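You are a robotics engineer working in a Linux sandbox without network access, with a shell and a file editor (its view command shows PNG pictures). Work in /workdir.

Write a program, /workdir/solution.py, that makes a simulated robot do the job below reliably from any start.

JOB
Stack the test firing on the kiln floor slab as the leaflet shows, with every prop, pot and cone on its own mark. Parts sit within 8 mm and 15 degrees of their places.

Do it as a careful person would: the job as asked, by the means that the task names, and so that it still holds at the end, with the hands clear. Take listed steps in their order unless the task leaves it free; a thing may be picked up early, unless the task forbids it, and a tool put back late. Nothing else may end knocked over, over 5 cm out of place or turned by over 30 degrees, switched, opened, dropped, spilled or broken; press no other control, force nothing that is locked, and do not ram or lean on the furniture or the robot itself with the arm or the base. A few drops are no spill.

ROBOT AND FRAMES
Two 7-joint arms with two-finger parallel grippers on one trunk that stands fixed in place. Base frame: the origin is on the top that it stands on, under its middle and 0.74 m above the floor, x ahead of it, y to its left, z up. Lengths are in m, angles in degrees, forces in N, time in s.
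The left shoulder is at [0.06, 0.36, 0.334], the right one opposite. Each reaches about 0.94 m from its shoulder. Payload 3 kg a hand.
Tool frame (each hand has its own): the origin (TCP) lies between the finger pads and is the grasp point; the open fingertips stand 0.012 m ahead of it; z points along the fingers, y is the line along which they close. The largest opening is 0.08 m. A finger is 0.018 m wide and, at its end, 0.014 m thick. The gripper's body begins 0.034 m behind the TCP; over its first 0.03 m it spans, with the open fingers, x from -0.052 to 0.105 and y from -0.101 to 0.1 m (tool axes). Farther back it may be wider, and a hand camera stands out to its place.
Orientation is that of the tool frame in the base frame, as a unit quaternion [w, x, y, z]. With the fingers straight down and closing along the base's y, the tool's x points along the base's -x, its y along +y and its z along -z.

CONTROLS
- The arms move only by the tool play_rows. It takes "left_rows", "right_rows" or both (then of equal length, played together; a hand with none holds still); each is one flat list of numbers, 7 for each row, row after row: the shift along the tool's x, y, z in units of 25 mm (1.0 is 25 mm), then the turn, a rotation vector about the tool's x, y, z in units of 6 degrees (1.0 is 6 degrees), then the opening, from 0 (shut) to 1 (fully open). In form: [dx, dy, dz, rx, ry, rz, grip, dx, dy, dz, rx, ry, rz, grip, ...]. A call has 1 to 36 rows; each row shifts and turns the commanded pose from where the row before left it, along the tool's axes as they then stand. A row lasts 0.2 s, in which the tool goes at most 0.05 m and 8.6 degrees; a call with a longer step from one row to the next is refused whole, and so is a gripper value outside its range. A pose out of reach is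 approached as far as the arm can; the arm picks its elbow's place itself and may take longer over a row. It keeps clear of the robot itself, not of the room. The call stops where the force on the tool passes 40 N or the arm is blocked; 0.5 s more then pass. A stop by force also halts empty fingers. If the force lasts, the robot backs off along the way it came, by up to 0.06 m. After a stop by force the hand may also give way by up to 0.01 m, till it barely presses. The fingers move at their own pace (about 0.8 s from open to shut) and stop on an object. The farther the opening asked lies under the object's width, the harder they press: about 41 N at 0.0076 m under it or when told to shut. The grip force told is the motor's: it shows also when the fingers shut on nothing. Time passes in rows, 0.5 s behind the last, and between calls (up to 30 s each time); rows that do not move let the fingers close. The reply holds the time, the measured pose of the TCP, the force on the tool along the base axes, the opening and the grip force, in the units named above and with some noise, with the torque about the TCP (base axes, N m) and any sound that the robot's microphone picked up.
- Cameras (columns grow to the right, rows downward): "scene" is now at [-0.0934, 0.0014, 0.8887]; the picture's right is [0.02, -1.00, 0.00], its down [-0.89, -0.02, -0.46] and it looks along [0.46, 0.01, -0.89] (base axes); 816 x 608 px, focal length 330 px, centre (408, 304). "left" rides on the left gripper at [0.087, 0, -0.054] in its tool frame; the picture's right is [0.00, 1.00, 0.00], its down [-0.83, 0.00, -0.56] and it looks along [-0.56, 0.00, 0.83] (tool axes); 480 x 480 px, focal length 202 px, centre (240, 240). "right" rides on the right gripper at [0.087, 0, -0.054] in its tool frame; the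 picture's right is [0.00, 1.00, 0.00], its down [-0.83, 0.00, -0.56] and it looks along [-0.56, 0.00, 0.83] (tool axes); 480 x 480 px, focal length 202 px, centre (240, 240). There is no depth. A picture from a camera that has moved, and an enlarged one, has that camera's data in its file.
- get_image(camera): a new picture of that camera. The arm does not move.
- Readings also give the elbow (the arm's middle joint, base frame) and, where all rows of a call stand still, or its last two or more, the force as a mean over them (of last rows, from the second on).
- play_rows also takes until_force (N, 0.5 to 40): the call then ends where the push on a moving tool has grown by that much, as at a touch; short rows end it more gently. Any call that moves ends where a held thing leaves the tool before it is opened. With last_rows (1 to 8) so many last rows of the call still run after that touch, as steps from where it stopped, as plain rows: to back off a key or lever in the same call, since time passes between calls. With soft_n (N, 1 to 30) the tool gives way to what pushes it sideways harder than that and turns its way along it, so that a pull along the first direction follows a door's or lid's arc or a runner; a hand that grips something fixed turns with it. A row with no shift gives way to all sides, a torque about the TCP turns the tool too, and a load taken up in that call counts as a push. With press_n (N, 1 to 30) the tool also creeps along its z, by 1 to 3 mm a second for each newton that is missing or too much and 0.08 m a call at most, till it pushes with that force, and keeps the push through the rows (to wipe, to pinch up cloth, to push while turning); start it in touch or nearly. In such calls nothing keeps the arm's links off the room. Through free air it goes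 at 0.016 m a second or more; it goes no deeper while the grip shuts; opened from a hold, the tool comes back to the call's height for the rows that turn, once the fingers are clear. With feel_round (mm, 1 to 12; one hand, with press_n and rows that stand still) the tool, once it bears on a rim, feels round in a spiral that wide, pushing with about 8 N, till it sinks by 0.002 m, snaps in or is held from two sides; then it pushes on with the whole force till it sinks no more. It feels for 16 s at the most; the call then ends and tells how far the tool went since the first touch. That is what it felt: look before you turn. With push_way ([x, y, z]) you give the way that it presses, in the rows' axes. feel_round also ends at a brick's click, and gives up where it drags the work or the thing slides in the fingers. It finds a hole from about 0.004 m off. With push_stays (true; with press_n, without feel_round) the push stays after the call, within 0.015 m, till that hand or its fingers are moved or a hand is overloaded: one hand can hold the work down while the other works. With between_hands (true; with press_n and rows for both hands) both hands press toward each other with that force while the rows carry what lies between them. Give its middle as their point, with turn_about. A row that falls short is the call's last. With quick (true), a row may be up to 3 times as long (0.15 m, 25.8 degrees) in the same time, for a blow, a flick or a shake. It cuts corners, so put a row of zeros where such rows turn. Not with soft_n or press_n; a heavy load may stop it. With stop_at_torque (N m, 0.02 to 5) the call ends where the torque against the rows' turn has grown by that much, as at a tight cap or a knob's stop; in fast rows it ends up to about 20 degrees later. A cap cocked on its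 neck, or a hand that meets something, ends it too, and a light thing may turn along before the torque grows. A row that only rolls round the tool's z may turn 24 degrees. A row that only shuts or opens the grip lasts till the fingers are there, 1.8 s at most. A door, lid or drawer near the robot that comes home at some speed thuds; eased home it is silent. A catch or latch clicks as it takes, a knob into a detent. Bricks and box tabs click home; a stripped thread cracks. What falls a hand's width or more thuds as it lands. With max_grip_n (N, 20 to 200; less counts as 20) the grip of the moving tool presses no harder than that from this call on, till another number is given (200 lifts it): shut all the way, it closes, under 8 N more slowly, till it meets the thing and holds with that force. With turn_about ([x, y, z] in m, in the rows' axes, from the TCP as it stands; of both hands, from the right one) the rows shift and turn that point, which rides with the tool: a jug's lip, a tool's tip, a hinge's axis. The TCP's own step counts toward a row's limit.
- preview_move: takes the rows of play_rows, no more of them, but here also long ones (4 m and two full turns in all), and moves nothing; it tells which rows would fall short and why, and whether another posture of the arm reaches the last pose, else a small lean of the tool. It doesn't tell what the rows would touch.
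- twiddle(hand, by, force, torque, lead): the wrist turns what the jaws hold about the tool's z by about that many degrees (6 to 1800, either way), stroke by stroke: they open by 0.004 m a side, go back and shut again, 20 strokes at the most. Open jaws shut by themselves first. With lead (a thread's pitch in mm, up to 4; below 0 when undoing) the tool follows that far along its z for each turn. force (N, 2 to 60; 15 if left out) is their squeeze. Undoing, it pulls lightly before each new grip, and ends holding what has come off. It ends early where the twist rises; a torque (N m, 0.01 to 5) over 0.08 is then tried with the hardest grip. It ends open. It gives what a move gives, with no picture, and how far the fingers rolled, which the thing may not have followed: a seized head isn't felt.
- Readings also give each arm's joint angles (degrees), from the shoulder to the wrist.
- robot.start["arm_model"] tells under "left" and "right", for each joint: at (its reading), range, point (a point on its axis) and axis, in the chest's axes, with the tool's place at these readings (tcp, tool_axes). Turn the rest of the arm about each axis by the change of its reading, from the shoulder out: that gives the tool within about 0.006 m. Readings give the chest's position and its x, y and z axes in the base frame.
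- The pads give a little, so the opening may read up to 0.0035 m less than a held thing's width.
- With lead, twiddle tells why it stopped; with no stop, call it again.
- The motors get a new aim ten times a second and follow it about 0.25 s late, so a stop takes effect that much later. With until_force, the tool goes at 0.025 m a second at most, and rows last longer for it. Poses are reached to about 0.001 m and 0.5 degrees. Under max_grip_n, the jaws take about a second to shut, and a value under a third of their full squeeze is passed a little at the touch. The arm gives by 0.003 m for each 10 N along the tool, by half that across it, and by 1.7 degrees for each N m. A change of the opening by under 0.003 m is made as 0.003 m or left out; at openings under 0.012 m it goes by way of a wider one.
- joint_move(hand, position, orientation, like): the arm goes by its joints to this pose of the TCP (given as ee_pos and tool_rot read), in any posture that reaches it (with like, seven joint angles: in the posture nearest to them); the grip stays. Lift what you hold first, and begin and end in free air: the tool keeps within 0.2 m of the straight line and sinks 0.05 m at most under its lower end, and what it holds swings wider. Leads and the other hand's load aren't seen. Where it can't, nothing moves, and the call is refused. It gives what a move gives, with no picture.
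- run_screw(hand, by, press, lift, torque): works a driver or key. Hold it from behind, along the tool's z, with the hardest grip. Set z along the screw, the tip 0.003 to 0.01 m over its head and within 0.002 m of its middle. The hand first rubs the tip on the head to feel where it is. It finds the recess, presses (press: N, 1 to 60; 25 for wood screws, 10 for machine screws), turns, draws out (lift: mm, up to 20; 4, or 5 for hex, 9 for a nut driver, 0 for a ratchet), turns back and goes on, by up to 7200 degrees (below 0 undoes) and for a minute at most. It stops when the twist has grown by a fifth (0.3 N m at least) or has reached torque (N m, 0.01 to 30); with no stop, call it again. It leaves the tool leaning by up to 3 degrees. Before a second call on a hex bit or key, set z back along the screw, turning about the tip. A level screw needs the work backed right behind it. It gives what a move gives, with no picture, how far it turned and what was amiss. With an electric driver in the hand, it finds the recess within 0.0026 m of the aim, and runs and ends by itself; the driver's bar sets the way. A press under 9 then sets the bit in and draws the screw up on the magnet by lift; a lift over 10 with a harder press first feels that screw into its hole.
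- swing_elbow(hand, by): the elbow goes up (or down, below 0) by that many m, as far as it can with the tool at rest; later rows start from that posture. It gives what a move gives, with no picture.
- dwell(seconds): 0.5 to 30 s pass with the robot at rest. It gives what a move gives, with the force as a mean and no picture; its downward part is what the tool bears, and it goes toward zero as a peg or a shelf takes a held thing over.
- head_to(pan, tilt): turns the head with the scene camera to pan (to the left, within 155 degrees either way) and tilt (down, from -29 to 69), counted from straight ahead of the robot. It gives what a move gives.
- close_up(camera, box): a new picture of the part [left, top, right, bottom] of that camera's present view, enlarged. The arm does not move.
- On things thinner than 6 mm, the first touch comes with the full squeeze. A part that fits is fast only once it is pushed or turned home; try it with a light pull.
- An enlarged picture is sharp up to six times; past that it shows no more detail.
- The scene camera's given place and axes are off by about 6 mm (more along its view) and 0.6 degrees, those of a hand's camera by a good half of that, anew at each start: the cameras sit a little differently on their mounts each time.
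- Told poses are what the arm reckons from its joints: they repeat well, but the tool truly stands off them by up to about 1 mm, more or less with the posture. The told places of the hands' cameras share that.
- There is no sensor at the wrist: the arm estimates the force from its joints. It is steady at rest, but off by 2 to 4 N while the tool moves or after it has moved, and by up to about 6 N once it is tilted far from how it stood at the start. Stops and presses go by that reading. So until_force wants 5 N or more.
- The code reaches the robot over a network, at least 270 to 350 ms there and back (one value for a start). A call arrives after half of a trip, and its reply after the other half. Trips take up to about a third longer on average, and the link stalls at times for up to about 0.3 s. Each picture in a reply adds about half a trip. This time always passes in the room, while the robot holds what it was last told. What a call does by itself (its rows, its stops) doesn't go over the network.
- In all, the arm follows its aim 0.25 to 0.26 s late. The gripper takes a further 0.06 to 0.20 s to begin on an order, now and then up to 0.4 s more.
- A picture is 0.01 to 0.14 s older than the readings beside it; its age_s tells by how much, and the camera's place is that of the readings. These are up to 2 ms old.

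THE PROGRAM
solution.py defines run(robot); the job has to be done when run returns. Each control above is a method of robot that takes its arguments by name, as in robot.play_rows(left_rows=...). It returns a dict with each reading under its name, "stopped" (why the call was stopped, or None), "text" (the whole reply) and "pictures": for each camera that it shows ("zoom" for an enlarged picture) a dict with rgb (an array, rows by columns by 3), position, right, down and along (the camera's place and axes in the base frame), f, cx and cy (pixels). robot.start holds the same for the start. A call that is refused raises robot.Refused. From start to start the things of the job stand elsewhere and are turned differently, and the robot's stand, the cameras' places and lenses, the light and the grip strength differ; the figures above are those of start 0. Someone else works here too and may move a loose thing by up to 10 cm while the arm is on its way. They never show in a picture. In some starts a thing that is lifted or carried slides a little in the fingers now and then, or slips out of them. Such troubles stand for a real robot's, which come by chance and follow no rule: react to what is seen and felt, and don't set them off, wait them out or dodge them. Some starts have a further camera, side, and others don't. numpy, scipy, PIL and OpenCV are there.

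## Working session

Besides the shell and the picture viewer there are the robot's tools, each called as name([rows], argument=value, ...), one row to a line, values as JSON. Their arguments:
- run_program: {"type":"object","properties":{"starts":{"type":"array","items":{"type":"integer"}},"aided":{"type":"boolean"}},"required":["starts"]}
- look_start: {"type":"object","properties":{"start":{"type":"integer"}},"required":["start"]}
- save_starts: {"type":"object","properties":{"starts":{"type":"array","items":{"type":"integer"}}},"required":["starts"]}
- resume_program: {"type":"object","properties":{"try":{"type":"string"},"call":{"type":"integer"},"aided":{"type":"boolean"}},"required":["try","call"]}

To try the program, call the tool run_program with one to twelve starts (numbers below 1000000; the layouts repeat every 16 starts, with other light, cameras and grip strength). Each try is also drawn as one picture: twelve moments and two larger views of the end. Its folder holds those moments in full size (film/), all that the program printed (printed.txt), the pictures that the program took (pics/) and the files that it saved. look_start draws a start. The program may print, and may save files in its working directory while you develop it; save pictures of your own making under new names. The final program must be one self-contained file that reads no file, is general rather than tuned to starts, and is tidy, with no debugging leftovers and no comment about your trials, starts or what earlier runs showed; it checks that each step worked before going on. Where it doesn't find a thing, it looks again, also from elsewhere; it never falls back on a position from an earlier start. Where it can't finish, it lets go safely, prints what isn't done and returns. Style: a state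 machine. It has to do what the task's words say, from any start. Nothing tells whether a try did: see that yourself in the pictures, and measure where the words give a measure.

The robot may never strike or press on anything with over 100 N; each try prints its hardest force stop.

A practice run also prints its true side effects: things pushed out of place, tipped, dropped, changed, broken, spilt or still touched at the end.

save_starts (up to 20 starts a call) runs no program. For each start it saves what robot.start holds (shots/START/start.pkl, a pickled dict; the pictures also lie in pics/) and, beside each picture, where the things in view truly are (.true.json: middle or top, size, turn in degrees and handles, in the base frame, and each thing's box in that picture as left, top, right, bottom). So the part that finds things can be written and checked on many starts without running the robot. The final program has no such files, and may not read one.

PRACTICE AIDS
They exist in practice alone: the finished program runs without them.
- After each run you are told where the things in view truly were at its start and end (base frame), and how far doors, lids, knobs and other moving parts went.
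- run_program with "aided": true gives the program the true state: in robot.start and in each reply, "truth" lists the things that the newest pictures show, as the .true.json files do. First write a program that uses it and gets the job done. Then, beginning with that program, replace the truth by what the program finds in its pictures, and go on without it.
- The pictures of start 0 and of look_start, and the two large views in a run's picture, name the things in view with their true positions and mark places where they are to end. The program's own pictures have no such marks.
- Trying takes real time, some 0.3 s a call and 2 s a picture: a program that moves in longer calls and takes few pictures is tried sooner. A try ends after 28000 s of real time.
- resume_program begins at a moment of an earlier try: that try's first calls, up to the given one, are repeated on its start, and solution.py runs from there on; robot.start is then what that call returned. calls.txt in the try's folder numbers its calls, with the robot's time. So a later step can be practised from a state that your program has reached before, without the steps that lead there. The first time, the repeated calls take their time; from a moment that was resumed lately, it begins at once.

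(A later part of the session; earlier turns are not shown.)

View /workdir/runs/014_start8/film.png

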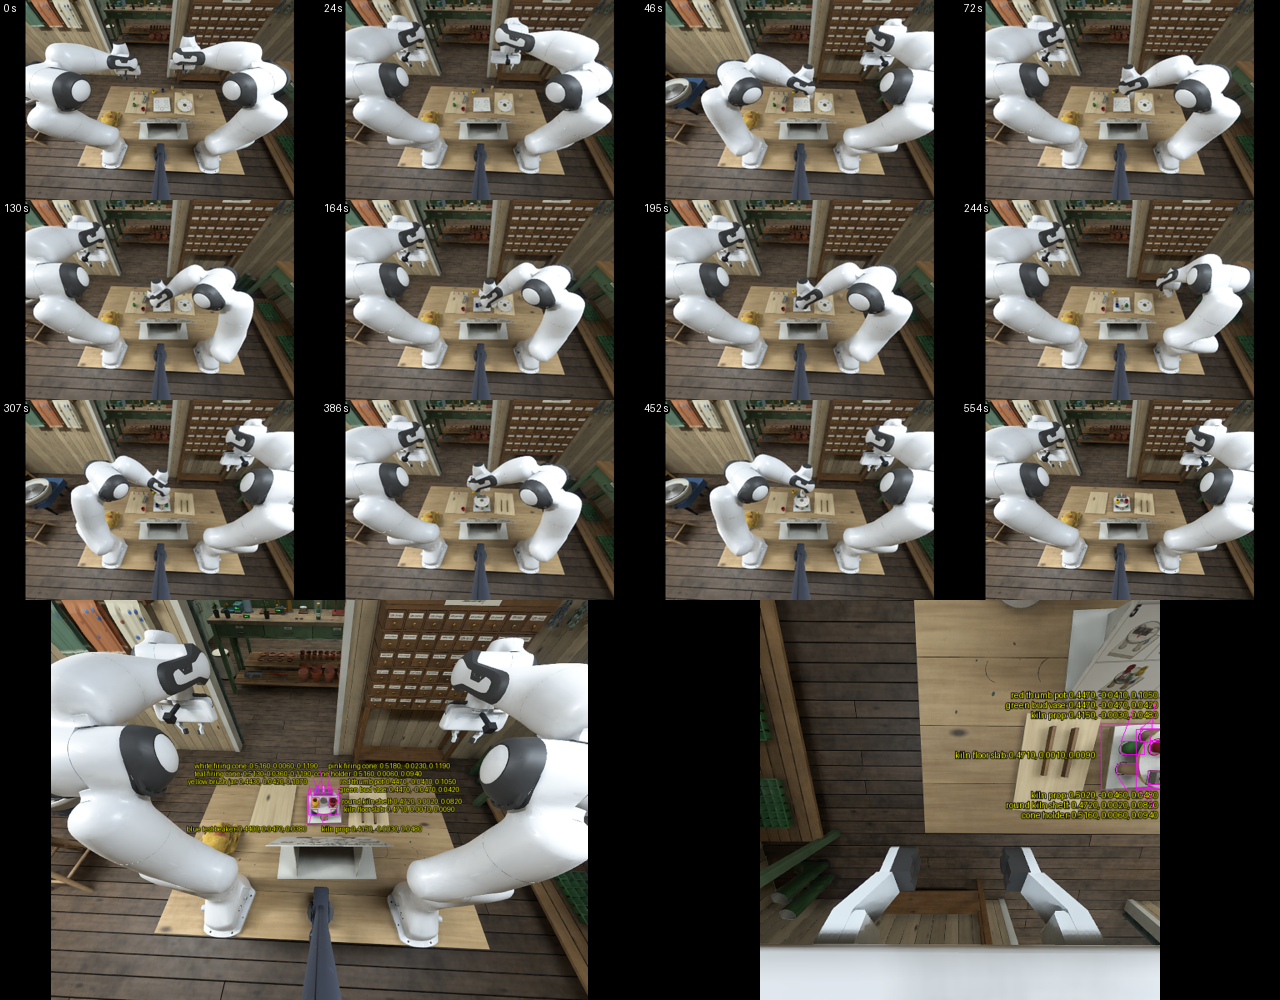

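```bash
cd /workdir && ls && wc -l src/* && cat build.sh && cat src/1_shapes.py src/4_arms.py
```

```text
build.sh
dev
pics
runs
shots
solution.py
src
start0
  342 src/1_shapes.py
  344 src/2_vision.py
  364 src/3_table.py
  210 src/4_arms.py
  248 src/5_planner.py
  310 src/6_job.py
   70 src/7_dev.py
 1888 total
# sh build.sh -> dev build (with log); sh build.sh final -> without the debug lines
cd /workdir; cat src/[1-7]*.py > dev/sol.py
if [ "$1" = final ]; then cat src/[1-6]*.py | grep -v '#D$' > solution.py; else cp dev/sol.py solution.py; fi
"""Stacks the test firing on the kiln floor slab, in the order of the leaflet.

Things are found by fitting their known shapes to edges in the hand cameras' pictures.
Every grasp and path is checked against a model of the table's contents, and every
placing is looked at afterwards. The state machine is the class Job at the end.

Poses are 4 x 4 matrices in the base frame; lengths are in m and angles in degrees.
"""
from collections import namedtuple
from enum import Enum, auto
from functools import cached_property, lru_cache
from itertools import chain, islice, product

import cv2
import numpy as np
from scipy.optimize import least_squares
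from scipy.spatial import ConvexHull
from scipy.spatial.transform import Rotation

MM = 0.001
X, Y, Z = np.eye(3)


# ---------------------------------------------------------------- geometry

def pose(position=(0, 0, 0), rotation=np.eye(3)):
    result = np.zeros(np.broadcast_shapes(np.shape(position)[:-1], np.shape(rotation)[:-2]) + (4, 4))
    result[..., :3, :3], result[..., :3, 3], result[..., 3, 3] = rotation, position, 1
    return result


def turn(axis, degrees):
    return Rotation.from_rotvec(np.multiply.outer(np.radians(degrees), axis)).as_matrix()


def inverse(frame):
    return np.linalg.inv(frame)


def apply(frame, points):
    """Points given in a frame (or in each of a stack of frames), in the frame's parent."""
    return points @ np.swapaxes(frame[..., :3, :3], -1, -2) + frame[..., None, :3, 3]


def shifted(frame, by):
    result = np.array(frame)
    result[..., :3, 3] += by
    return result


def length(vectors):
    return np.linalg.norm(vectors, axis=-1)


def unit(vectors):
    return vectors / np.maximum(length(vectors), 1e-12)[..., None]


def dot(a, b):
    return np.sum(a * b, axis=-1)


def angle(a, b):
    return np.degrees(np.arccos(np.clip(dot(unit(a), unit(b)), -1, 1)))


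def wrap(degrees, middle=0.0):
    return (degrees - middle + 180) % 360 - 180 + middle


def heading(vector):
    return np.degrees(np.arctan2(vector[..., 1], vector[..., 0]))


def swing(a, b):
    """The least rotation that takes direction a to direction b."""
    return turn(unit(np.cross(a, b) + 1e-9 * Y), angle(a, b))


def levelled(frame):
    return pose(frame[:3, 3], swing(frame[:3, 2], np.copysign(Z, frame[2, 2])) @ frame[:3, :3])


def distance(a, b):
    return length(a[..., :3, 3] - b[..., :3, 3])


def grid(*axes):
    return np.stack(np.meshgrid(*axes, indexing="ij"), -1).reshape(-1, len(axes)).astype(float)


def spaced(start, end, gap):
    return np.linspace(start, end, int(np.ceil(np.linalg.norm(np.subtract(end, start)) / gap)) + 1)


def padded(points, margin):
    return (points[:, None] + grid(*[(-margin, margin)] * 3)).reshape(-1, 3)


class Solid:
    """A convex body, held as the planes around it."""

    def __init__(self, points):
        self.hull = ConvexHull(points)
        self.corners = points[self.hull.vertices]
        self.planes = np.unique(self.hull.equations.round(5), axis=0)
        self.low, self.high = points.min(0), points.max(0)

    @cached_property
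    def sides(self):
        return ConvexHull(self.corners[:, :2]).equations

    def ribs(self, gap):
        """Points along the edges."""
        pairs = np.unique(np.sort(self.hull.simplices[:, [[0, 1], [1, 2], [2, 0]]].reshape(-1, 2)), axis=0)
        return np.vstack([self.corners] + [spaced(a, b, gap)[1:-1] for a, b in self.hull.points[pairs]])

    def gap(self, points):
        """A lower bound of each point's distance; below zero inside."""
        sides = np.maximum(np.maximum(self.low - points, points - self.high), 0)
        planes = (points @ self.planes[:, :3].T + self.planes[:, 3]).max(-1)
        return np.where(planes > 0, np.maximum(planes, length(sides)), planes)

    def least_gap(self, clouds, limit):
        """The least gap of each cloud of points, or the limit where all are farther off."""
        gaps = np.full(clouds.shape[:-1], float(limit))
        close = ((clouds > self.low - limit) & (clouds < self.high + limit)).all(-1)
        gaps[close] = self.gap(clouds[close])
        return gaps.min(-1)

    def covers(self, points, margin=0.0):
        """Which points lie within the outline, seen from above."""
        return (points[:, :2] @ self.sides[:, :2].T + self.sides[:, 2]).max(1) < margin

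    def hides(self, points, eye):
        rays = eye - points
        start = points @ self.planes[:, :3].T + self.planes[:, 3] - 0.6 * MM
        slope = unit(rays) @ self.planes[:, :3].T + 1e-12
        enter = np.where(slope < 0, -start / slope, -np.inf).max(1)
        leave = np.where(slope > 0, -start / slope, np.inf).min(1)
        return np.maximum(enter, 4 * MM) < np.minimum(leave, length(rays))


# ---------------------------------------------------------------- shapes
# An outline is an array with one row for each point of an edge: the point, the edge's
# direction, a weight, and for a printed line half its width. A shape's origin is its middle.

def edge_rows(points, directions, weight=1.0, half_width=0.0):
    rows = np.empty((len(points), 8))
    rows[:, :3], rows[:, 3:6], rows[:, 6], rows[:, 7] = points, directions, weight, half_width
    return rows


def circle(centre, radius, weight=1.0, half_width=0.0):
    around = np.linspace(0, 2 * np.pi, int(np.clip(np.pi * radius / MM, 10, 72)), endpoint=False)
    out = np.outer(np.cos(around), X) + np.outer(np.sin(around), Y)
    return edge_rows(centre + radius * out, np.cross(Z, out), weight, half_width)


def segment(a, b, weight=1.0, half_width=0.0):
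    count = int(np.clip(length(b - a) / (2 * MM), 1, 36))
    return edge_rows(a + np.outer((np.arange(count) + 0.5) / count, b - a), unit(b - a), weight, half_width)


class Shape:
    """What all shapes share: marks on top, and coloured patches on the surface."""
    round = False
    marks = np.empty((0, 8))
    spots = ()

    def outline(self, eye):
        rows = self.edges(eye)
        return np.vstack([rows, self.marks]) if eye[2] > self.height / 2 else rows

    def patches(self, eye):
        """Pairs of a colour and the points that show it to this eye."""
        return self.faces(eye) + (list(self.spots) if eye[2] > self.height / 2 else [])

    def rest_height(self, rotation):
        return -(self.hull @ rotation[2]).min()


class Turned(Shape):
    """A round shape, from its outer and inner profile: (radius, height) in mm, upward.

    The foot is the height up to which it is bare clay; lying down, its axis rises by the lean.
    """
    round = True

    def __init__(self, outer, inner, colour, foot=0.0, lean=0.0):
        self.height, self.lean = outer[-1][1] * MM, lean
        self.outer = np.array(outer) * MM - [0, self.height / 2]
        self.inner = np.array(inner or [(0, outer[-1][1])]) * MM - [0, self.height / 2]
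        self.colour, self.foot = colour, foot * MM - self.height / 2
        self.radius = self.outer[:, 0].max()
        bore = self.inner[0, 0] if self.inner[0, 1] == self.outer[0, 1] else 0.0
        self.profile = np.vstack([[bore, -self.height / 2], self.outer, self.inner[::-1]])
        self.normals = unit(np.diff(self.profile, axis=0))[:, ::-1] * [1, -1]
        spokes = turn(Z, np.arange(0, 360, 22.5)) @ X
        self.hull = np.vstack([spokes * r + Z * z for r, z in self.outer])
        levels = spaced(-self.height / 2, self.height / 2, 12 * MM)
        self.skin = np.vstack([circle(Z * z, self.radius_at(z))[::1 if self.radius > 0.03 else 3, :3] for z in levels])
        self.rings = [circle(Z * z, r) for r, z in self.profile]
        samples = [(spokes * r + Z * z, spokes * normal[0] + Z * normal[1])
                   for a, b, normal in zip(self.profile, self.profile[1:], self.normals) if normal[0] > -0.5
                   for r, z in spaced(a, b, min(4 * MM, length(b - a) / 2))[1:-1:2]]
        self.samples, self.sample_normals = (np.vstack(part) for part in zip(*samples))

    def radius_at(self, z):
        return np.interp(z, self.outer[:, 1], self.outer[:, 0], left=0, right=0)

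    def unshaded(self, points, eye):
        steps = np.arange(2, 62, 1.5)[:, None, None] * MM
        probes = points + steps * unit(eye - points)
        r, z = np.hypot(probes[..., 0], probes[..., 1]), probes[..., 2]
        hollow = np.interp(z, self.inner[:, 1], self.inner[:, 0], left=-1)
        return ~((r < self.radius_at(z) - 0.05 * MM) & (r > hollow)).any(0)

    def edges(self, eye):
        parts = []
        bored = self.profile[0, 0] > 0
        normals = np.vstack([self.normals[-1], self.normals])
        for index, ((r, z), ring) in enumerate(zip(self.profile[:-1], self.rings)):
            before, after = normals[index], normals[index + 1]
            if index or bored:
                sight = np.c_[ring[:, :2] @ eye[:2] / r - r, np.full(len(ring), eye[2] - z)]
                first, second = sight @ before > 0, sight @ after > 0
                if before[0] * after[1] > before[1] * after[0]:
                    parts.append(ring[first != second])
                if (before @ after < 0.6 and before[0] > -0.5) or (index == 0) or abs(z - self.foot) < 1e-6:
                    parts.append(ring[first & second] * [1, 1, 1, 1, 1, 1, 0.6, 1])
            if after[0] > 0.1:
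                cosine = (after[0] * r - after[1] * (eye[2] - z)) / (after[0] * length(eye[:2]) + 1e-9)
                if abs(cosine) < 1:
                    top = self.profile[index + 1]
                    for side in np.radians(heading(eye)) + np.array([-1, 1]) * np.arccos(cosine):
                        out = np.array([np.cos(side), np.sin(side), 0])
                        parts.append(segment(out * r + Z * z, out * top[0] + Z * top[1]))
        rows = np.vstack(parts)
        return rows[self.unshaded(rows[:, :3], eye)]

    def faces(self, eye):
        shown = (dot(unit(eye - self.samples), self.sample_normals) > 0.35) & self.unshaded(self.samples, eye)
        bare = (self.samples[:, 2] < self.foot - 1e-6) & (self.sample_normals[:, 2] < 0.5)
        return [(self.colour, self.samples[shown & ~bare]), ("clay", self.samples[shown & bare])]


class Block(Shape):
    """A box, from its size in mm."""

    def __init__(self, size, colour, weight=1.0):
        self.half = np.array(size) * MM / 2
        self.height, self.radius, self.colour = size[2] * MM, length(self.half[:2]), colour
        self.hull = grid(*[(-h, h) for h in self.half])
        lattice = grid(*[spaced(-h, h, max(7 * MM, h / 6)) for h in self.half])
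        self.skin = lattice[(np.abs(lattice) > self.half - 1e-6).any(1)]
        sides = [sign * axis for axis in (X, Y, Z) for sign in (-1, 1)]
        self.rims = [(a, b, segment((a + b - np.cross(a, b)) * self.half, (a + b + np.cross(a, b)) * self.half, weight))
                     for index, a in enumerate(sides) for b in sides[:index] if a @ b == 0]
        inside = grid(*[(-0.75, -0.3, 0.3, 0.75)] * 3)
        self.sides = [(side, np.unique(inside * (side == 0) + side, axis=0) * self.half) for side in sides]

    def facing(self, side, eye):
        return side @ unit(eye - side * self.half)

    def edges(self, eye):
        seen = [((self.facing(a, eye) > 0) * 1 + (self.facing(b, eye) > 0), rows) for a, b, rows in self.rims]
        return np.vstack([np.empty((0, 8))] + [rows * [1, 1, 1, 1, 1, 1, 1 / count, 1] for count, rows in seen if count])

    def faces(self, eye):
        area = [self.facing(side, eye) / abs(side @ self.half) for side, _ in self.sides]
        return [(self.colour, self.sides[np.argmax(area)][1])]


def print_rings(shape, rings):
    """Adds printed rings, given as (colour, x, y, radius) in mm, to a shape's top."""
    for colour, x, y, radius in rings:
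        ring = circle(np.array([x * MM, y * MM, shape.height / 2 + 0.3 * MM]), radius * MM, half_width=1.1 * MM)
        shape.marks = np.vstack([shape.marks, ring])


SLAB_RINGS = [("blue", -27, 47, 18.2), ("green", -27, -47, 18.2),
              ("prop", -56, 0, 17.7), ("prop", 28, 48.5, 17.7), ("prop", 28, -48.5, 17.7)]
SHELF_RINGS = [("yellow", -26, 42, 18.2), ("red", -26, -42, 18.2)]
HOLDER_MARK = 46
CONE_HOLES = [("teal", 30), ("white", 0), ("pink", -30)]
HOLE_DEPTH = 11 * MM


def make_slab():
    slab = Block((170, 170, 18), "grey", weight=0.2)
    print_rings(slab, SLAB_RINGS)
    return slab


def make_shelf():
    shelf = Turned([(74.8, 0), (74.8, 8)], [(18, 0), (18, 8)], "grey")
    shelf.round = False
    for ring in shelf.rings:
        ring[:, 6] = 0.3
    print_rings(shelf, SHELF_RINGS)
    corners = np.array([[HOLDER_MARK + 17.3 * x, 48.2 * y, 4.3] for x, y in ((-1, -1), (-1, 1), (1, 1), (1, -1))]) * MM
    frame = [segment(corners[k - 1], corners[k], half_width=0.75 * MM) for k in range(4)]
    shelf.marks = np.vstack([shelf.marks] + frame)
    return shelf


def make_holder():
    holder = Block((28, 90, 16), "grey", weight=0.5)
    holder.marks = np.vstack([circle(np.array([0, y, 8]) * MM, 7.05 * MM, weight=1.5) for _, y in CONE_HOLES])
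    holder.spots = [(colour, grid([10.7, 12], y + np.array([-4, -1.5, 1.5, 4]), [8]) * MM)
                    for colour, y in CONE_HOLES if colour != "white"]
    return holder


def make_prop():
    """A prop has the table's colour, so its top rim and its dark bore count for more than its sides."""
    prop = Turned([(13.9, 0), (13.9, 60)], [(6.8, 0), (6.8, 60)], "wood")
    prop.rings[2][:, 6], prop.rings[3][:, 6] = 3, 6
    return prop


CONE_PROFILE = [(5.6, 0), (6.42, 1), (6.42, 28), (1.5, 56)]
SHAPES = {
    "slab": make_slab(),
    "shelf": make_shelf(),
    "holder": make_holder(),
    "board": Block((270, 200, 9), "wood"),
    "batten": Block((136, 10, 20), "wood"),
    "leaflet": Block((297, 420, 3), "grey"),
    "prop": make_prop(),
    "blue": Turned([(14.1, 0), (15.9, 5.2), (16.5, 40)], [(0, 4), (12.4, 4.1), (12.9, 40)], "blue", foot=5.2),
    "green": Turned([(13, 0), (15, 5.2), (17.2, 18.7), (15.9, 28.2), (9, 39), (10, 47)],
                    [(0, 4), (5.9, 4.1), (6.4, 47)], "green", foot=5.2),
    "yellow": Turned([(14.1, 0), (16.9, 5.2), (17, 29.6), (13.5, 35.2), (14.5, 42)],
                     [(0, 4), (10.4, 4.1), (10.9, 42)], "yellow", foot=5.2),
    "red": Turned([(12.7, 0), (13.8, 5.4), (17.6, 27.7), (19, 27.8), (19.2, 38)],
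                  [(0, 4), (11, 4.1), (15.8, 38)], "red", foot=5.4, lean=9),
    **{colour: Turned(CONE_PROFILE, None, colour) for colour, _ in CONE_HOLES},
}




# ---------------------------------------------------------------- arms

DOWN = np.diag([-1.0, 1.0, -1.0])
UPPER_ARM, FOREARM, WRIST = np.array([[0.0825, 0, 0.316], [-0.0825, 0, 0.384], [-0.088, 0, 0.207]])
# The joints are kept in these ranges, clear of their stops and of the stretched elbow and wrist.
JOINT_LOW, JOINT_HIGH = np.array([[-110, -80, -90, 45, -150, 14, -200], [110, 88, 90, 167, 150, 168, 110]], float)
HAND_FOCAL, HAND_PIXELS = 202, 480
PARKING = (0.535, 0.5, 0.42)

Hand = namedtuple("Hand", "body fingers skin")


class Setback(Exception):
    """A step did not work out; the job recovers from it and tries again."""


@lru_cache(maxsize=None)
def hand_model(opening_mm):
    """The gripper in its tool frame, each part drawn out backward over the way it comes in."""
    def part(points):
        return Solid(np.vstack([points, points - [0, 0, 65]]) * MM)

    def across(section, half):
        return part(np.array([[x, y, z] for x, z in section for y in (-half, half)], float))

    body = [across([(-21, -34), (21, -34), (-32, -100), (32, -100)], 102),
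            across([(99, -53), (115, -73), (76, -68), (25, -90)], 17),
            across([(-55, -49), (-20, -49)], 17),
            across([(-48, -100), (48, -100)], 48)]
    fingers = [Solid(np.array([[x, side * (opening_mm / 2 + y), z] for y, z in section for x in (-9, 9)]) * MM)
               for side in (-1, 1) for section in ([(0, 12), (14.5, 12), (14.5, -34), (0, -34)],
                                                   [(14.5, -6), (26.5, -25), (26.5, -34), (10, -34)])]
    skin = np.vstack([solid.ribs(0.01) for solid in fingers] + [solid.ribs(0.025) for solid in body])
    return Hand(body, fingers, skin)


class Link:
    """The robot and its latest readings."""

    def __init__(self, robot):
        self.robot, self.readings = robot, dict(robot.start)

    def call(self, control, **arguments):
        try:
            reply = getattr(self.robot, control)(**arguments)
        except self.robot.Refused as refusal:
            raise Setback(f"{control} was refused ({refusal})") from refusal
        self.readings.update(reply)
        return reply


class Arm:
    """One arm with its gripper and camera."""

    def __init__(self, link, name):
        self.link, self.name = link, name
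        self.side = 1 if name == "left" else -1
        self.signs = np.where(np.arange(7) % 2, 1, -self.side)
        self.shoulder = np.add(link.readings["chest position"], link.readings["arm_model"][name]["point"][0])
        self.camera = Camera()
        self.offsets = []
        self.grip = 1.0

    @property
    def tool(self):
        w, *vector = self.link.readings[self.name + "_tool_rot"]
        return pose(self.link.readings[self.name + "_ee_pos"], Rotation.from_quat([*vector, w]).as_matrix())

    @property
    def joints(self):
        return np.array(self.link.readings[self.name + "_joint angles"])

    @property
    def width(self):
        return self.link.readings[self.name + "_width"]

    def is_at(self, target):
        return length(apply(self.tool - target, 0.1 * np.eye(3))).max() < 4 * MM

    def forward(self, joints):
        """The elbow's and the wrist's place and the tool's pose at these joint angles."""
        turns = [turn(Y if k % 2 else Z, joints[..., k] * self.signs[k]) for k in range(7)]
        upper = turns[0] @ turns[1] @ turns[2]
        hand = upper @ turns[3] @ turns[4] @ turns[5]
        elbow = self.shoulder + upper @ UPPER_ARM
        wrist = elbow + upper @ turns[3] @ FOREARM
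        return elbow, wrist, pose(wrist + hand @ WRIST, hand @ turns[6])

    def posture(self, tools):
        """The joint angles for these tool poses, with the elbow straight up."""
        along, closing = tools[..., :3, 2], tools[..., :3, 1]
        flange = tools[..., :3, 3] - WRIST[2] * along - self.shoulder
        upper, fore = length(UPPER_ARM), length(FOREARM)
        forearm = unit(flange * [1, 1, 0]) - 0.3 * Z
        for _ in range(8):
            wrist = flange + WRIST[0] * unit(forearm - dot(forearm, along)[..., None] * along)
            span = np.clip(length(wrist), fore - upper + MM, fore + upper - MM)
            lean = angle(wrist, Z) - angle(UPPER_ARM, Z) - np.degrees(np.arccos((upper ** 2 + span ** 2 - fore ** 2) / (2 * upper * span)))
            bend = angle(UPPER_ARM, FOREARM) + np.degrees(np.arccos((span ** 2 - upper ** 2 - fore ** 2) / (2 * upper * fore)))
            axes = turn(Z, heading(wrist)) @ turn(Y, lean + bend)
            forearm = axes[..., 2]
        hinge = unit(np.cross(forearm, along))
        twist = np.degrees(np.arctan2(-dot(hinge, axes[..., 0]), dot(hinge, axes[..., 1])))
        roll = np.degrees(np.arctan2(-dot(closing, np.cross(hinge, along)), dot(closing, hinge)))
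        joints = np.stack([heading(wrist), lean, 0 * lean, bend, twist, angle(forearm, along), roll], -1) * self.signs
        return wrap(joints, (JOINT_LOW + JOINT_HIGH) / 2)

    def strain(self, joints, tools):
        """A cost that grows near the ends of the joints' ranges; infinite where the pose isn't reached."""
        spare = np.minimum(joints - JOINT_LOW, JOINT_HIGH - joints)
        reached = (spare > 0).all(-1) & (distance(self.forward(joints)[2], tools) < 2 * MM)
        return np.where(reached, 0.3 * (np.clip(1 - spare / 15, 0, 1) ** 2).sum(-1), np.inf)

    @cached_property
    def column(self):
        solid = Solid(np.vstack([circle(self.shoulder * [1, 1, share], 0.085)[::6, :3] for share in (0, 1.2)]))
        return Obstacle(solid, solid.corners, 0.02)

    def station(self, place):
        """The pose at a place, mirrored for the right arm, in which the camera overlooks the table."""
        return pose(np.multiply(place, (1, self.side, 1)), DOWN @ turn(Y, 20))

    @cached_property
    def parked(self):
        """This arm, when parked, as obstacles for the other."""
        elbow, wrist, tool = self.forward(self.posture(self.station(PARKING)))
        solids = [Solid(padded(np.array(ends), 0.08)) for ends in ((self.shoulder, elbow), (elbow, wrist))]
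        solids.append(Solid(np.vstack([apply(tool, hand_model(80).skin), padded(wrist[None], 0.08)])))
        return [Obstacle(solid, solid.corners, 0.03) for solid in solids] + [self.column]

    def crowding(self, joints, tools, opening, obstacles, load=np.empty((0, 3))):
        """For each posture, a cost that grows near the table and the obstacles; infinite within their margins."""
        hand = hand_model(round(opening / MM))
        points = apply(tools, np.vstack([hand.skin, load]))
        low, high = points.min(1), points.max(1)
        elbow, wrist, _ = self.forward(joints)
        flange = tools[:, :3, 3] - WRIST[2] * tools[:, :3, 2]
        links = np.concatenate([np.linspace(elbow, wrist, 9, axis=1), np.linspace(wrist, flange, 3, axis=1)], 1)
        rooms = [low[:, 2] - 1.5 * MM]
        for solid, skin, margin in obstacles:
            room = solid.gap(links).min(1) - 0.08
            limit = max(margin, 0) + 0.02
            close = ((low < solid.high + limit) & (high > solid.low - limit)).all(1)
            if close.any():
                local = apply(inverse(tools[close]), skin)
                room[close] = np.min([room[close], solid.least_gap(points[close], limit)]
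                                     + [part.least_gap(local, limit) for part in hand.body + hand.fingers], 0)
            rooms.append(room - margin)
        rooms, softness = np.transpose(rooms), np.minimum([0] + [one.margin for one in obstacles], 0)
        return np.where(rooms > 0, 1.5 * np.maximum(1 - (rooms + softness) / 0.015, 0) ** 2, np.inf).sum(1)

    def play(self, steps, **options):
        rows = [float(value) for step in steps for value in (*step, self.grip)]
        return self.link.call("play_rows", **{self.name + "_rows": rows}, **options)["stopped"]

    def open(self, opening):
        self.grip = min(opening / 0.08, 1.0)
        self.play(np.zeros((2, 6)))

    def shut(self, force):
        self.grip = 0.0
        self.play(np.zeros((2, 6)), max_grip_n=force)

    def glide(self, target, step=0.015, **options):
        """Moves the tool straight to a pose, by so much in each row; tells whether it got there."""
        change = inverse(self.tool) @ target
        spin = Rotation.from_matrix(change[:3, :3]).as_rotvec(degrees=True)
        count = int(np.clip(np.ceil(max(length(change[:3, 3]) / step, length(spin) / 4)), 1, 34))
        shifts = turn(unit(spin), -length(spin) * np.arange(count) / count) @ change[:3, 3]
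        steps = [[*shift / count / 0.025, *spin / count / 6] for shift in shifts]
        stopped = self.play(steps + [[0] * 6], **options)
        if stopped or distance(self.tool, target) > 1.2 * MM: note("glide", stopped, (self.tool - target)[:3, 3] / MM)  #D
        return not stopped and distance(self.tool, target) < 4 * MM

    def move(self, target, step=0.015, **options):
        if not self.glide(target, step, **options):
            raise Setback(f"the {self.name} hand was stopped on its way")

    def swing_to(self, joints):
        """Moves by the joints, which keeps the elbow where it was planned."""
        target = self.forward(joints)[2]
        *vector, w = Rotation.from_matrix(target[:3, :3]).as_quat().tolist()
        stopped = self.link.call("joint_move", hand=self.name, position=target[:3, 3].tolist(),
                                 orientation=[w, *vector], like=joints.tolist())["stopped"]
        if stopped or np.abs(self.joints - joints).max() > 3: note("swing", stopped, joints, self.joints)  #D
        if stopped or distance(self.tool, target) > 0.01:
            raise Setback(f"the {self.name} arm was stopped on its way")

    def enlarge(self, left, top, size):
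        box = [int(left), int(top), int(left + size), int(top + size)]
        picture = self.link.call("close_up", camera=self.name, box=box)["pictures"]["zoom"]
        self.offsets.append((told_pose(picture) @ inverse(CAMERA_ON_TOOL) - self.tool)[:3, 3])
        self.camera.offset = np.median(self.offsets, 0)
        return picture

    def look(self, points):
        """An enlarged view that takes in these points."""
        local = apply(inverse(self.tool @ CAMERA_ON_TOOL @ self.camera.mount), points)
        pixels = np.clip(local[:, :2] / np.maximum(local[:, 2:], 0.01) * HAND_FOCAL + HAND_PIXELS / 2, 0, HAND_PIXELS)
        size = int(np.clip(np.ptp(pixels, axis=0).max(), HAND_PIXELS / 6, HAND_PIXELS))
        left, top = np.clip((pixels.min(0) + pixels.max(0) - size) / 2, 0, HAND_PIXELS - size).astype(int)
        return View(self.enlarge(left, top, size), self.camera, self.width)

    def overview(self):
        """A wide view in fine detail, put together from four enlargements."""
        self.open(0.08)
        tiles = [self.enlarge(left, top, 160) for top in (0, 156) for left in (82, 238)]
        return View(stitch(tiles), self.camera, self.width)
```

```bash
cd /workdir && cat src/5_planner.py
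```

```text
# ---------------------------------------------------------------- planning

PAD_CENTRE = 3.3 * MM
STAND_OFF = pose(-0.065 * Z)
LIFT = 0.045
HEADINGS = np.arange(0, 360, 15)
PITCHES = (0, -15, 15, -30, 30, -38, 38, -45, 45, -52, 52)
# Heights above the foot, in mm, at which the pads take a round part; the best comes first.
GRIP_HEIGHTS = {"blue": (25, 30, 15), "green": (18.7, 24), "yellow": (21, 26, 14), "red": (32, 35, 17),
                "prop": (43, 17, 50, 10), **{colour: (22.5, 25) for colour, _ in CONE_HOLES}}
# How far the hand may lean when it sets a part on its mark.
MARK_PITCH = {"holder": 15, **{colour: 0 for colour, _ in CONE_HOLES}}

Grip = namedtuple("Grip", "point closing width opening cost")
Transfer = namedtuple("Transfer", "arm thing grip grasp goal mark pitch cost")
Route = namedtuple("Route", "start joints")


def cheapest(ways):
    return min(filter(None, ways), key=lambda way: way.cost, default=None)


def grips(thing):
    """Where the fingers can take a thing as it lies, in the thing's own frame."""
    shape, up = thing.shape, thing.pose[2, :3]
    spokes = turn(Z, HEADINGS) @ X
    if thing.kind == "shelf":
        # One finger goes into the hole and the other to the rim.
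        return [Grip(0.0465 * out + Z * z * MM, sign * out, 0.059, 0.069, cost)
                for out in spokes for sign in (-1, 1) for z, cost in ((-3.3, 0), (6.5, 3))]
    if thing.kind == "holder":
        flat = [Grip(np.array([0, y, z]) * MM, sign * X, 0.028, 0.038, abs(y) / 30 + 2 * (z != 3.7))
                for y in (0, -15, 15, -32, 32) for z in (3.7, 6.5, -6.5) for sign in (-1, 1)]
        edgewise = [Grip(Y * y * MM + 5 * MM * up, sign * Z, 0.016, 0.026, 1) for y in (-38, 38) for sign in (-1, 1)]
        return [grip for grip in flat + edgewise if abs(grip.closing @ up) < 0.6]
    lying = abs(up[2]) < 0.7
    closings = [sign * unit(np.cross(Z, up)) for sign in (-1, 1)] if lying else spokes
    found = []
    for (rank, height), above, play in product(enumerate(GRIP_HEIGHTS[thing.kind]), (0, 4, 8) if lying else (0,), (10, 5)):
        z = height * MM - shape.height / 2
        width = 2 * shape.radius_at(z + np.arange(-8, 9) * MM).max()
        found += [Grip(Z * z + above * MM * unit(up * [1, 1, 0]), closing, width, 2 * shape.radius + play * MM,
                       1.2 * rank + (above / 6) ** 2 + 2 * (play < 10)) for closing in closings]
    return found


def quarter_turns(thing, rotation):
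    """How many quarter turns about the fingers' axis it takes to set a thing upright."""
    up = rotation[2]
    if up[2] > 0.7 or (thing.kind == "prop" and up[2] < -0.7):
        return 0
    return 1 if (up[2] > -0.7 if thing.shape.round else abs(up[1]) > 0.7) else 2


def at_rest(thing, rotation):
    """The nearest rotation in which a thing can be put down."""
    up = rotation[2]
    if thing.shape.round and abs(up[2]) < 0.7:
        wanted = unit(up * [1, 1, 0]) + Z * np.tan(np.radians(thing.shape.lean))
    else:
        axis = 2 if thing.shape.round else np.abs(up).argmax()
        wanted = np.eye(3)[axis] * np.sign(up[axis])
    return swing(rotation @ wanted, Z) @ rotation


class Planner:
    """Chooses grasps, places to put things down, and paths."""

    def __init__(self, table, arms):
        self.table, self.arms = table, arms

    def costs(self, arm, thing, tools, opening):
        """What speaks against each tool pose for taking or leaving a thing; infinite if it can't be used."""
        joints = arm.posture(tools)
        costs = arm.strain(joints, tools)
        for nearby in (tools @ STAND_OFF, shifted(tools, 2 * LIFT * Z)):
            other = arm.posture(nearby)
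            costs += arm.strain(other, nearby) + np.where(np.abs(other - joints).max(1) > 45, np.inf, 0)
        usable = np.isfinite(costs) & (tools[:, 2, 2] < -0.3)
        if usable.any():
            obstacles, eyes = self.surroundings(arm, thing), (tools[usable] @ CAMERA_ON_TOOL)[:, :3, 3]
            costs[usable] += (arm.crowding(joints[usable], tools[usable], opening, obstacles)
                              + sum(one.solid.hides(tools[usable, :3, 3], eyes) for one in obstacles))
        return np.where(usable, costs, np.inf)

    def picks(self, thing):
        """The usable ways to take a thing, cheapest first."""
        found = {}
        options = grips(thing)
        for arm, opening in product(self.arms, {grip.opening for grip in options}):
            choices = list(product([grip for grip in options if grip.opening == opening], PITCHES))
            closing = np.array([grip.closing for grip, _ in choices]) @ thing.pose[:3, :3].T
            up = (thing.pose[:3, :3] @ at_rest(thing, thing.pose[:3, :3]).T)[:, 2] if not quarter_turns(thing, thing.pose) else Z
            sideways = unit(np.cross(closing, -up))
            rotations = np.stack([sideways, closing, np.cross(sideways, closing)], -1) @ turn(Y, [pitch for _, pitch in choices])
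            tools = pose(apply(thing.pose, np.array([grip.point for grip, _ in choices])), rotations) @ pose(-PAD_CENTRE * Z)
            skin = apply(inverse(tools), thing.skin)
            clear = np.min([part.least_gap(skin, 0.01) for part in hand_model(0).body], 0) > 2 * MM
            costs = np.full(len(tools), np.inf)
            costs[clear] = self.costs(arm, thing, tools[clear], opening)
            costs += np.abs(arm.posture(tools) - arm.joints).sum(1) / 1000
            for (grip, pitch), tool, cost in zip(choices, tools, costs):
                cost += grip.cost + (pitch / 30) ** 2
                spun = thing.shape.round and abs(thing.pose[2, 2]) >= 0.7
                key = (arm, pitch, opening, *grip.point, *(() if spun else grip.closing))
                if cost < (found[key].cost if key in found else np.inf):
                    found[key] = Transfer(arm, thing, grip, inverse(thing.pose) @ tool, None, None, pitch, cost)
        return sorted(found.values(), key=lambda pick: pick.cost)

    def releases(self, pick, goals):
        """The usable ways to leave a thing that was taken in this way at one of the goals, cheapest first."""
        costs = pick.cost + self.costs(pick.arm, pick.thing, shifted(goals @ pick.grasp, 2 * MM * Z), pick.grip.opening)
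        return [pick._replace(cost=costs[k], goal=goals[k]) for k in np.argsort(costs) if np.isfinite(costs[k])]

    def onto_mark(self, pick, mark):
        """The best way to bring a thing that was taken in this way onto a mark, or None."""
        thing, goal = pick.thing, self.table.goal(mark)
        rotations = turn(Z, HEADINGS) @ at_rest(thing, thing.pose[:3, :3]) if thing.shape.round else goal[None, :3, :3]
        placed = Thing(thing.kind, goal)
        if any(overlap(placed, other, 1 * MM) for other in self.table.loose(thing, *self.table.seated())):
            return None
        return cheapest(self.releases(pick._replace(mark=mark), pose(goal[:3, 3], rotations)))

    def spots(self, thing, avoid=None):
        """Flat, free places between the things on the table, the roomiest first."""
        table, reach = self.table, max(thing.shape.radius, thing.shape.height / 2)
        solids = [solid for solid in table.blockers(thing) if solid.high[2] > 0.012]
        top = Solid(np.vstack([one.skin for one in (table.slab, *table.boards)] + [table.leaflet.solid.corners]))
        places = table.places(top, 0.02, thing)
        ring = circle(Z, reach + 0.015)[:, :3]
        flat = np.ptp(table.level((places[:, None] + ring).reshape(-1, 3), thing).reshape(len(places), -1), axis=1) < 2 * MM
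        room = np.min([solid.gap(places + 5 * MM * Z) for solid in solids], 0)
        handy = np.min([np.abs(length((places - arm.shoulder)[:, :2]) - 0.5) for arm in self.arms], 0)
        usable = flat & (places[:, 2] < 0.012) & (room > reach + 0.02)
        if avoid is not None:
            usable &= length((places - avoid)[:, :2]) > 0.13
        chosen = []
        for place in places[usable][np.argsort((0.2 * handy - room)[usable])]:
            if len(chosen) < 8 and all(length(place - other) > 0.045 for other in chosen):
                chosen.append(place)
        return np.reshape(chosen, (-1, 3))

    def onto_spots(self, pick, rotation, spots):
        """The usable ways to put a thing down on a free spot, resting as in this rotation."""
        thing = pick.thing
        if thing is self.table.shelf:
            spots = self.table.shelf_home[None, :3, 3] - Z * thing.shape.height / 2
        rotation = at_rest(thing, rotation)
        goals = pose(spots[:, None] + Z * thing.shape.rest_height(rotation), turn(Z, HEADINGS[::2]) @ rotation)
        return self.releases(pick._replace(mark=None), goals.reshape(-1, 4, 4)) if len(spots) else []

    def stagings(self, thing, picks, turns, avoid=None):
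        """Unlike ways to a free spot that bring a thing so many quarter turns (0 or 1) nearer to upright."""
        rotation, spots = thing.pose[:3, :3], self.spots(thing, avoid)
        turned = ((pick, rotation @ turn(pick.grip.closing, by)) for pick in picks for by in {90 * turns, -90 * turns})
        ways = (self.onto_spots(pick, after, spots) for pick, after in turned
                if quarter_turns(thing, after) == quarter_turns(thing, rotation) - turns)
        chosen, axis = [], 2 if thing.shape.round else 0
        for way in sorted((way for some in islice(filter(None, ways), 8) for way in some), key=lambda way: way.cost):
            if all(distance(way.goal, other.goal) > 0.1 or angle(way.goal[:3, axis], other.goal[:3, axis]) > 50 for other in chosen):
                chosen.append(way)
        return chosen

    def plan(self, thing, mark, detours=1):
        """The next transfer on a thing's way to a mark: onto it, or to a spot where it can be taken better."""
        picks, start = self.picks(thing), thing.pose
        fallen = quarter_turns(thing, start) > 0
        best = None
        for pick in [] if fallen else picks:
            if abs(pick.pitch) <= MARK_PITCH.get(thing.kind, 30) and (best is None or pick.cost < best.cost):
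                best = cheapest([best, self.onto_mark(pick, mark)])

        def with_onward(way, detours_left):
            thing.put(way.goal)
            onward = self.plan(thing, mark, detours_left)
            thing.put(start)
            return onward and way._replace(cost=way.cost + onward.cost)

        for turns in [1] * fallen + [0] * detours:
            if best is None:
                ways = (with_onward(way, detours - (turns == 0)) for way in self.stagings(thing, picks, turns)[:8])
                best = cheapest(islice(filter(None, ways), 3))
        return best

    def aside(self, thing, avoid):
        """A transfer that takes a thing, or what lies on it, well away from a pose; or None."""
        thing = self.table.topmost(thing)
        return cheapest(self.stagings(thing, self.picks(thing), 0, avoid[:3, 3]))

    def next_transfer(self, mark):
        """What to move next so that a mark is filled: its part, or something that is in the way."""
        table, spares = self.table, self.table.spares(mark)
        strays = [thing for thing in table.strays() if thing is not spares[0]]
        neighbours = sorted(table.loose(spares[0], *table.seated()), key=lambda other: distance(other.pose, spares[0].pose))
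        ways = chain((self.aside(thing, table.slab.pose) for thing in strays),
                     (self.plan(thing, mark) if table.topmost(thing) is thing else self.aside(thing, thing.pose) for thing in spares),
                     (self.aside(other, spares[0].pose) for other in neighbours if distance(other.pose, spares[0].pose) < 0.12))
        return next(filter(None, ways), None)

    def delivery(self, held, origin):
        """The way to leave a thing as it now sits in the hand: at its goal, else on a free spot or where it was."""
        way = self.onto_mark(held, held.mark) if held.mark else cheapest(self.releases(held, held.goal[None]))
        if way:
            return way._replace(goal=way.goal if held.mark else held.goal)
        ways = self.onto_spots(held, held.goal[:3, :3], self.spots(held.thing))
        return cheapest(ways or self.releases(held._replace(mark=None), origin[None]))

    def vantage(self, arm, frame, yaw, pitch, away):
        """A free tool pose, near this yaw from a frame's own, from which the camera sees its origin clear of the fingers."""
        yaws = heading(frame[:3, 0]) + yaw + np.array(sorted(range(-60, 61, 10), key=abs))
        choices = grid((away, away + 0.07), (pitch, pitch / 3), yaws)
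        sight = choices[:, :1] * (turn(Y, -12) @ Z) + CAMERA_ON_TOOL[:3, 3]
        tools = pose(frame[:3, 3], turn(Z, choices[:, 2]) @ DOWN @ turn(Y, choices[:, 1])) @ pose(-sight)
        joints = arm.posture(tools)
        free = (arm.strain(joints, tools) < 0.2) & (arm.crowding(joints, tools, 0.08, self.surroundings(arm)) == 0)
        if not free.any():
            raise Setback(f"the {arm.name} hand has no room to look at the slab")
        return tools[free.argmax()]

    def other(self, arm):
        return self.arms[arm is self.arms[0]]

    def surroundings(self, arm, *but):
        return self.table.obstacles(*but) + self.other(arm).parked + [arm.column]

    def route(self, arm, target, held=None):
        """The lowest clear way to a pose: straight up, across by the joints, and straight down."""
        obstacles = self.surroundings(arm, held)
        load = apply(inverse(arm.tool), np.vstack([held.skin, held.skin - 0.012 * Z])) if held else np.empty((0, 3))
        best, least = None, np.inf
        for floor in (0.0, 0.12, 0.15, 0.18, 0.21, 0.25, 0.3, 0.36, 0.42):
            start, end = (shifted(frame, Z * max(floor - frame[2, 3], 0)) for frame in (arm.tool, target))
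            first, last = arm.joints + wrap(arm.posture(start) - arm.posture(arm.tool)), arm.posture(end)
            if not np.isfinite(arm.strain(last, end)):
                continue
            joints = np.linspace(first, last, 2 + int(np.abs(last - first).max() / 5 + distance(start, end) / 0.012))
            cost = arm.crowding(joints, arm.forward(joints)[2], arm.width, obstacles, load).max()
            if cost < 0.7 * least:
                legs = 1 + int(np.abs(last - first)[:6].max() / 70)
                best, least = Route(start, np.linspace(first, last, legs + 1)[1:]), cost
            if least == 0:
                break
        note("route", arm.name, best and best.start[2, 3], least)  #D
        if best is None:
            raise Setback(f"no clear way was found for the {arm.name} arm")
        return best
```

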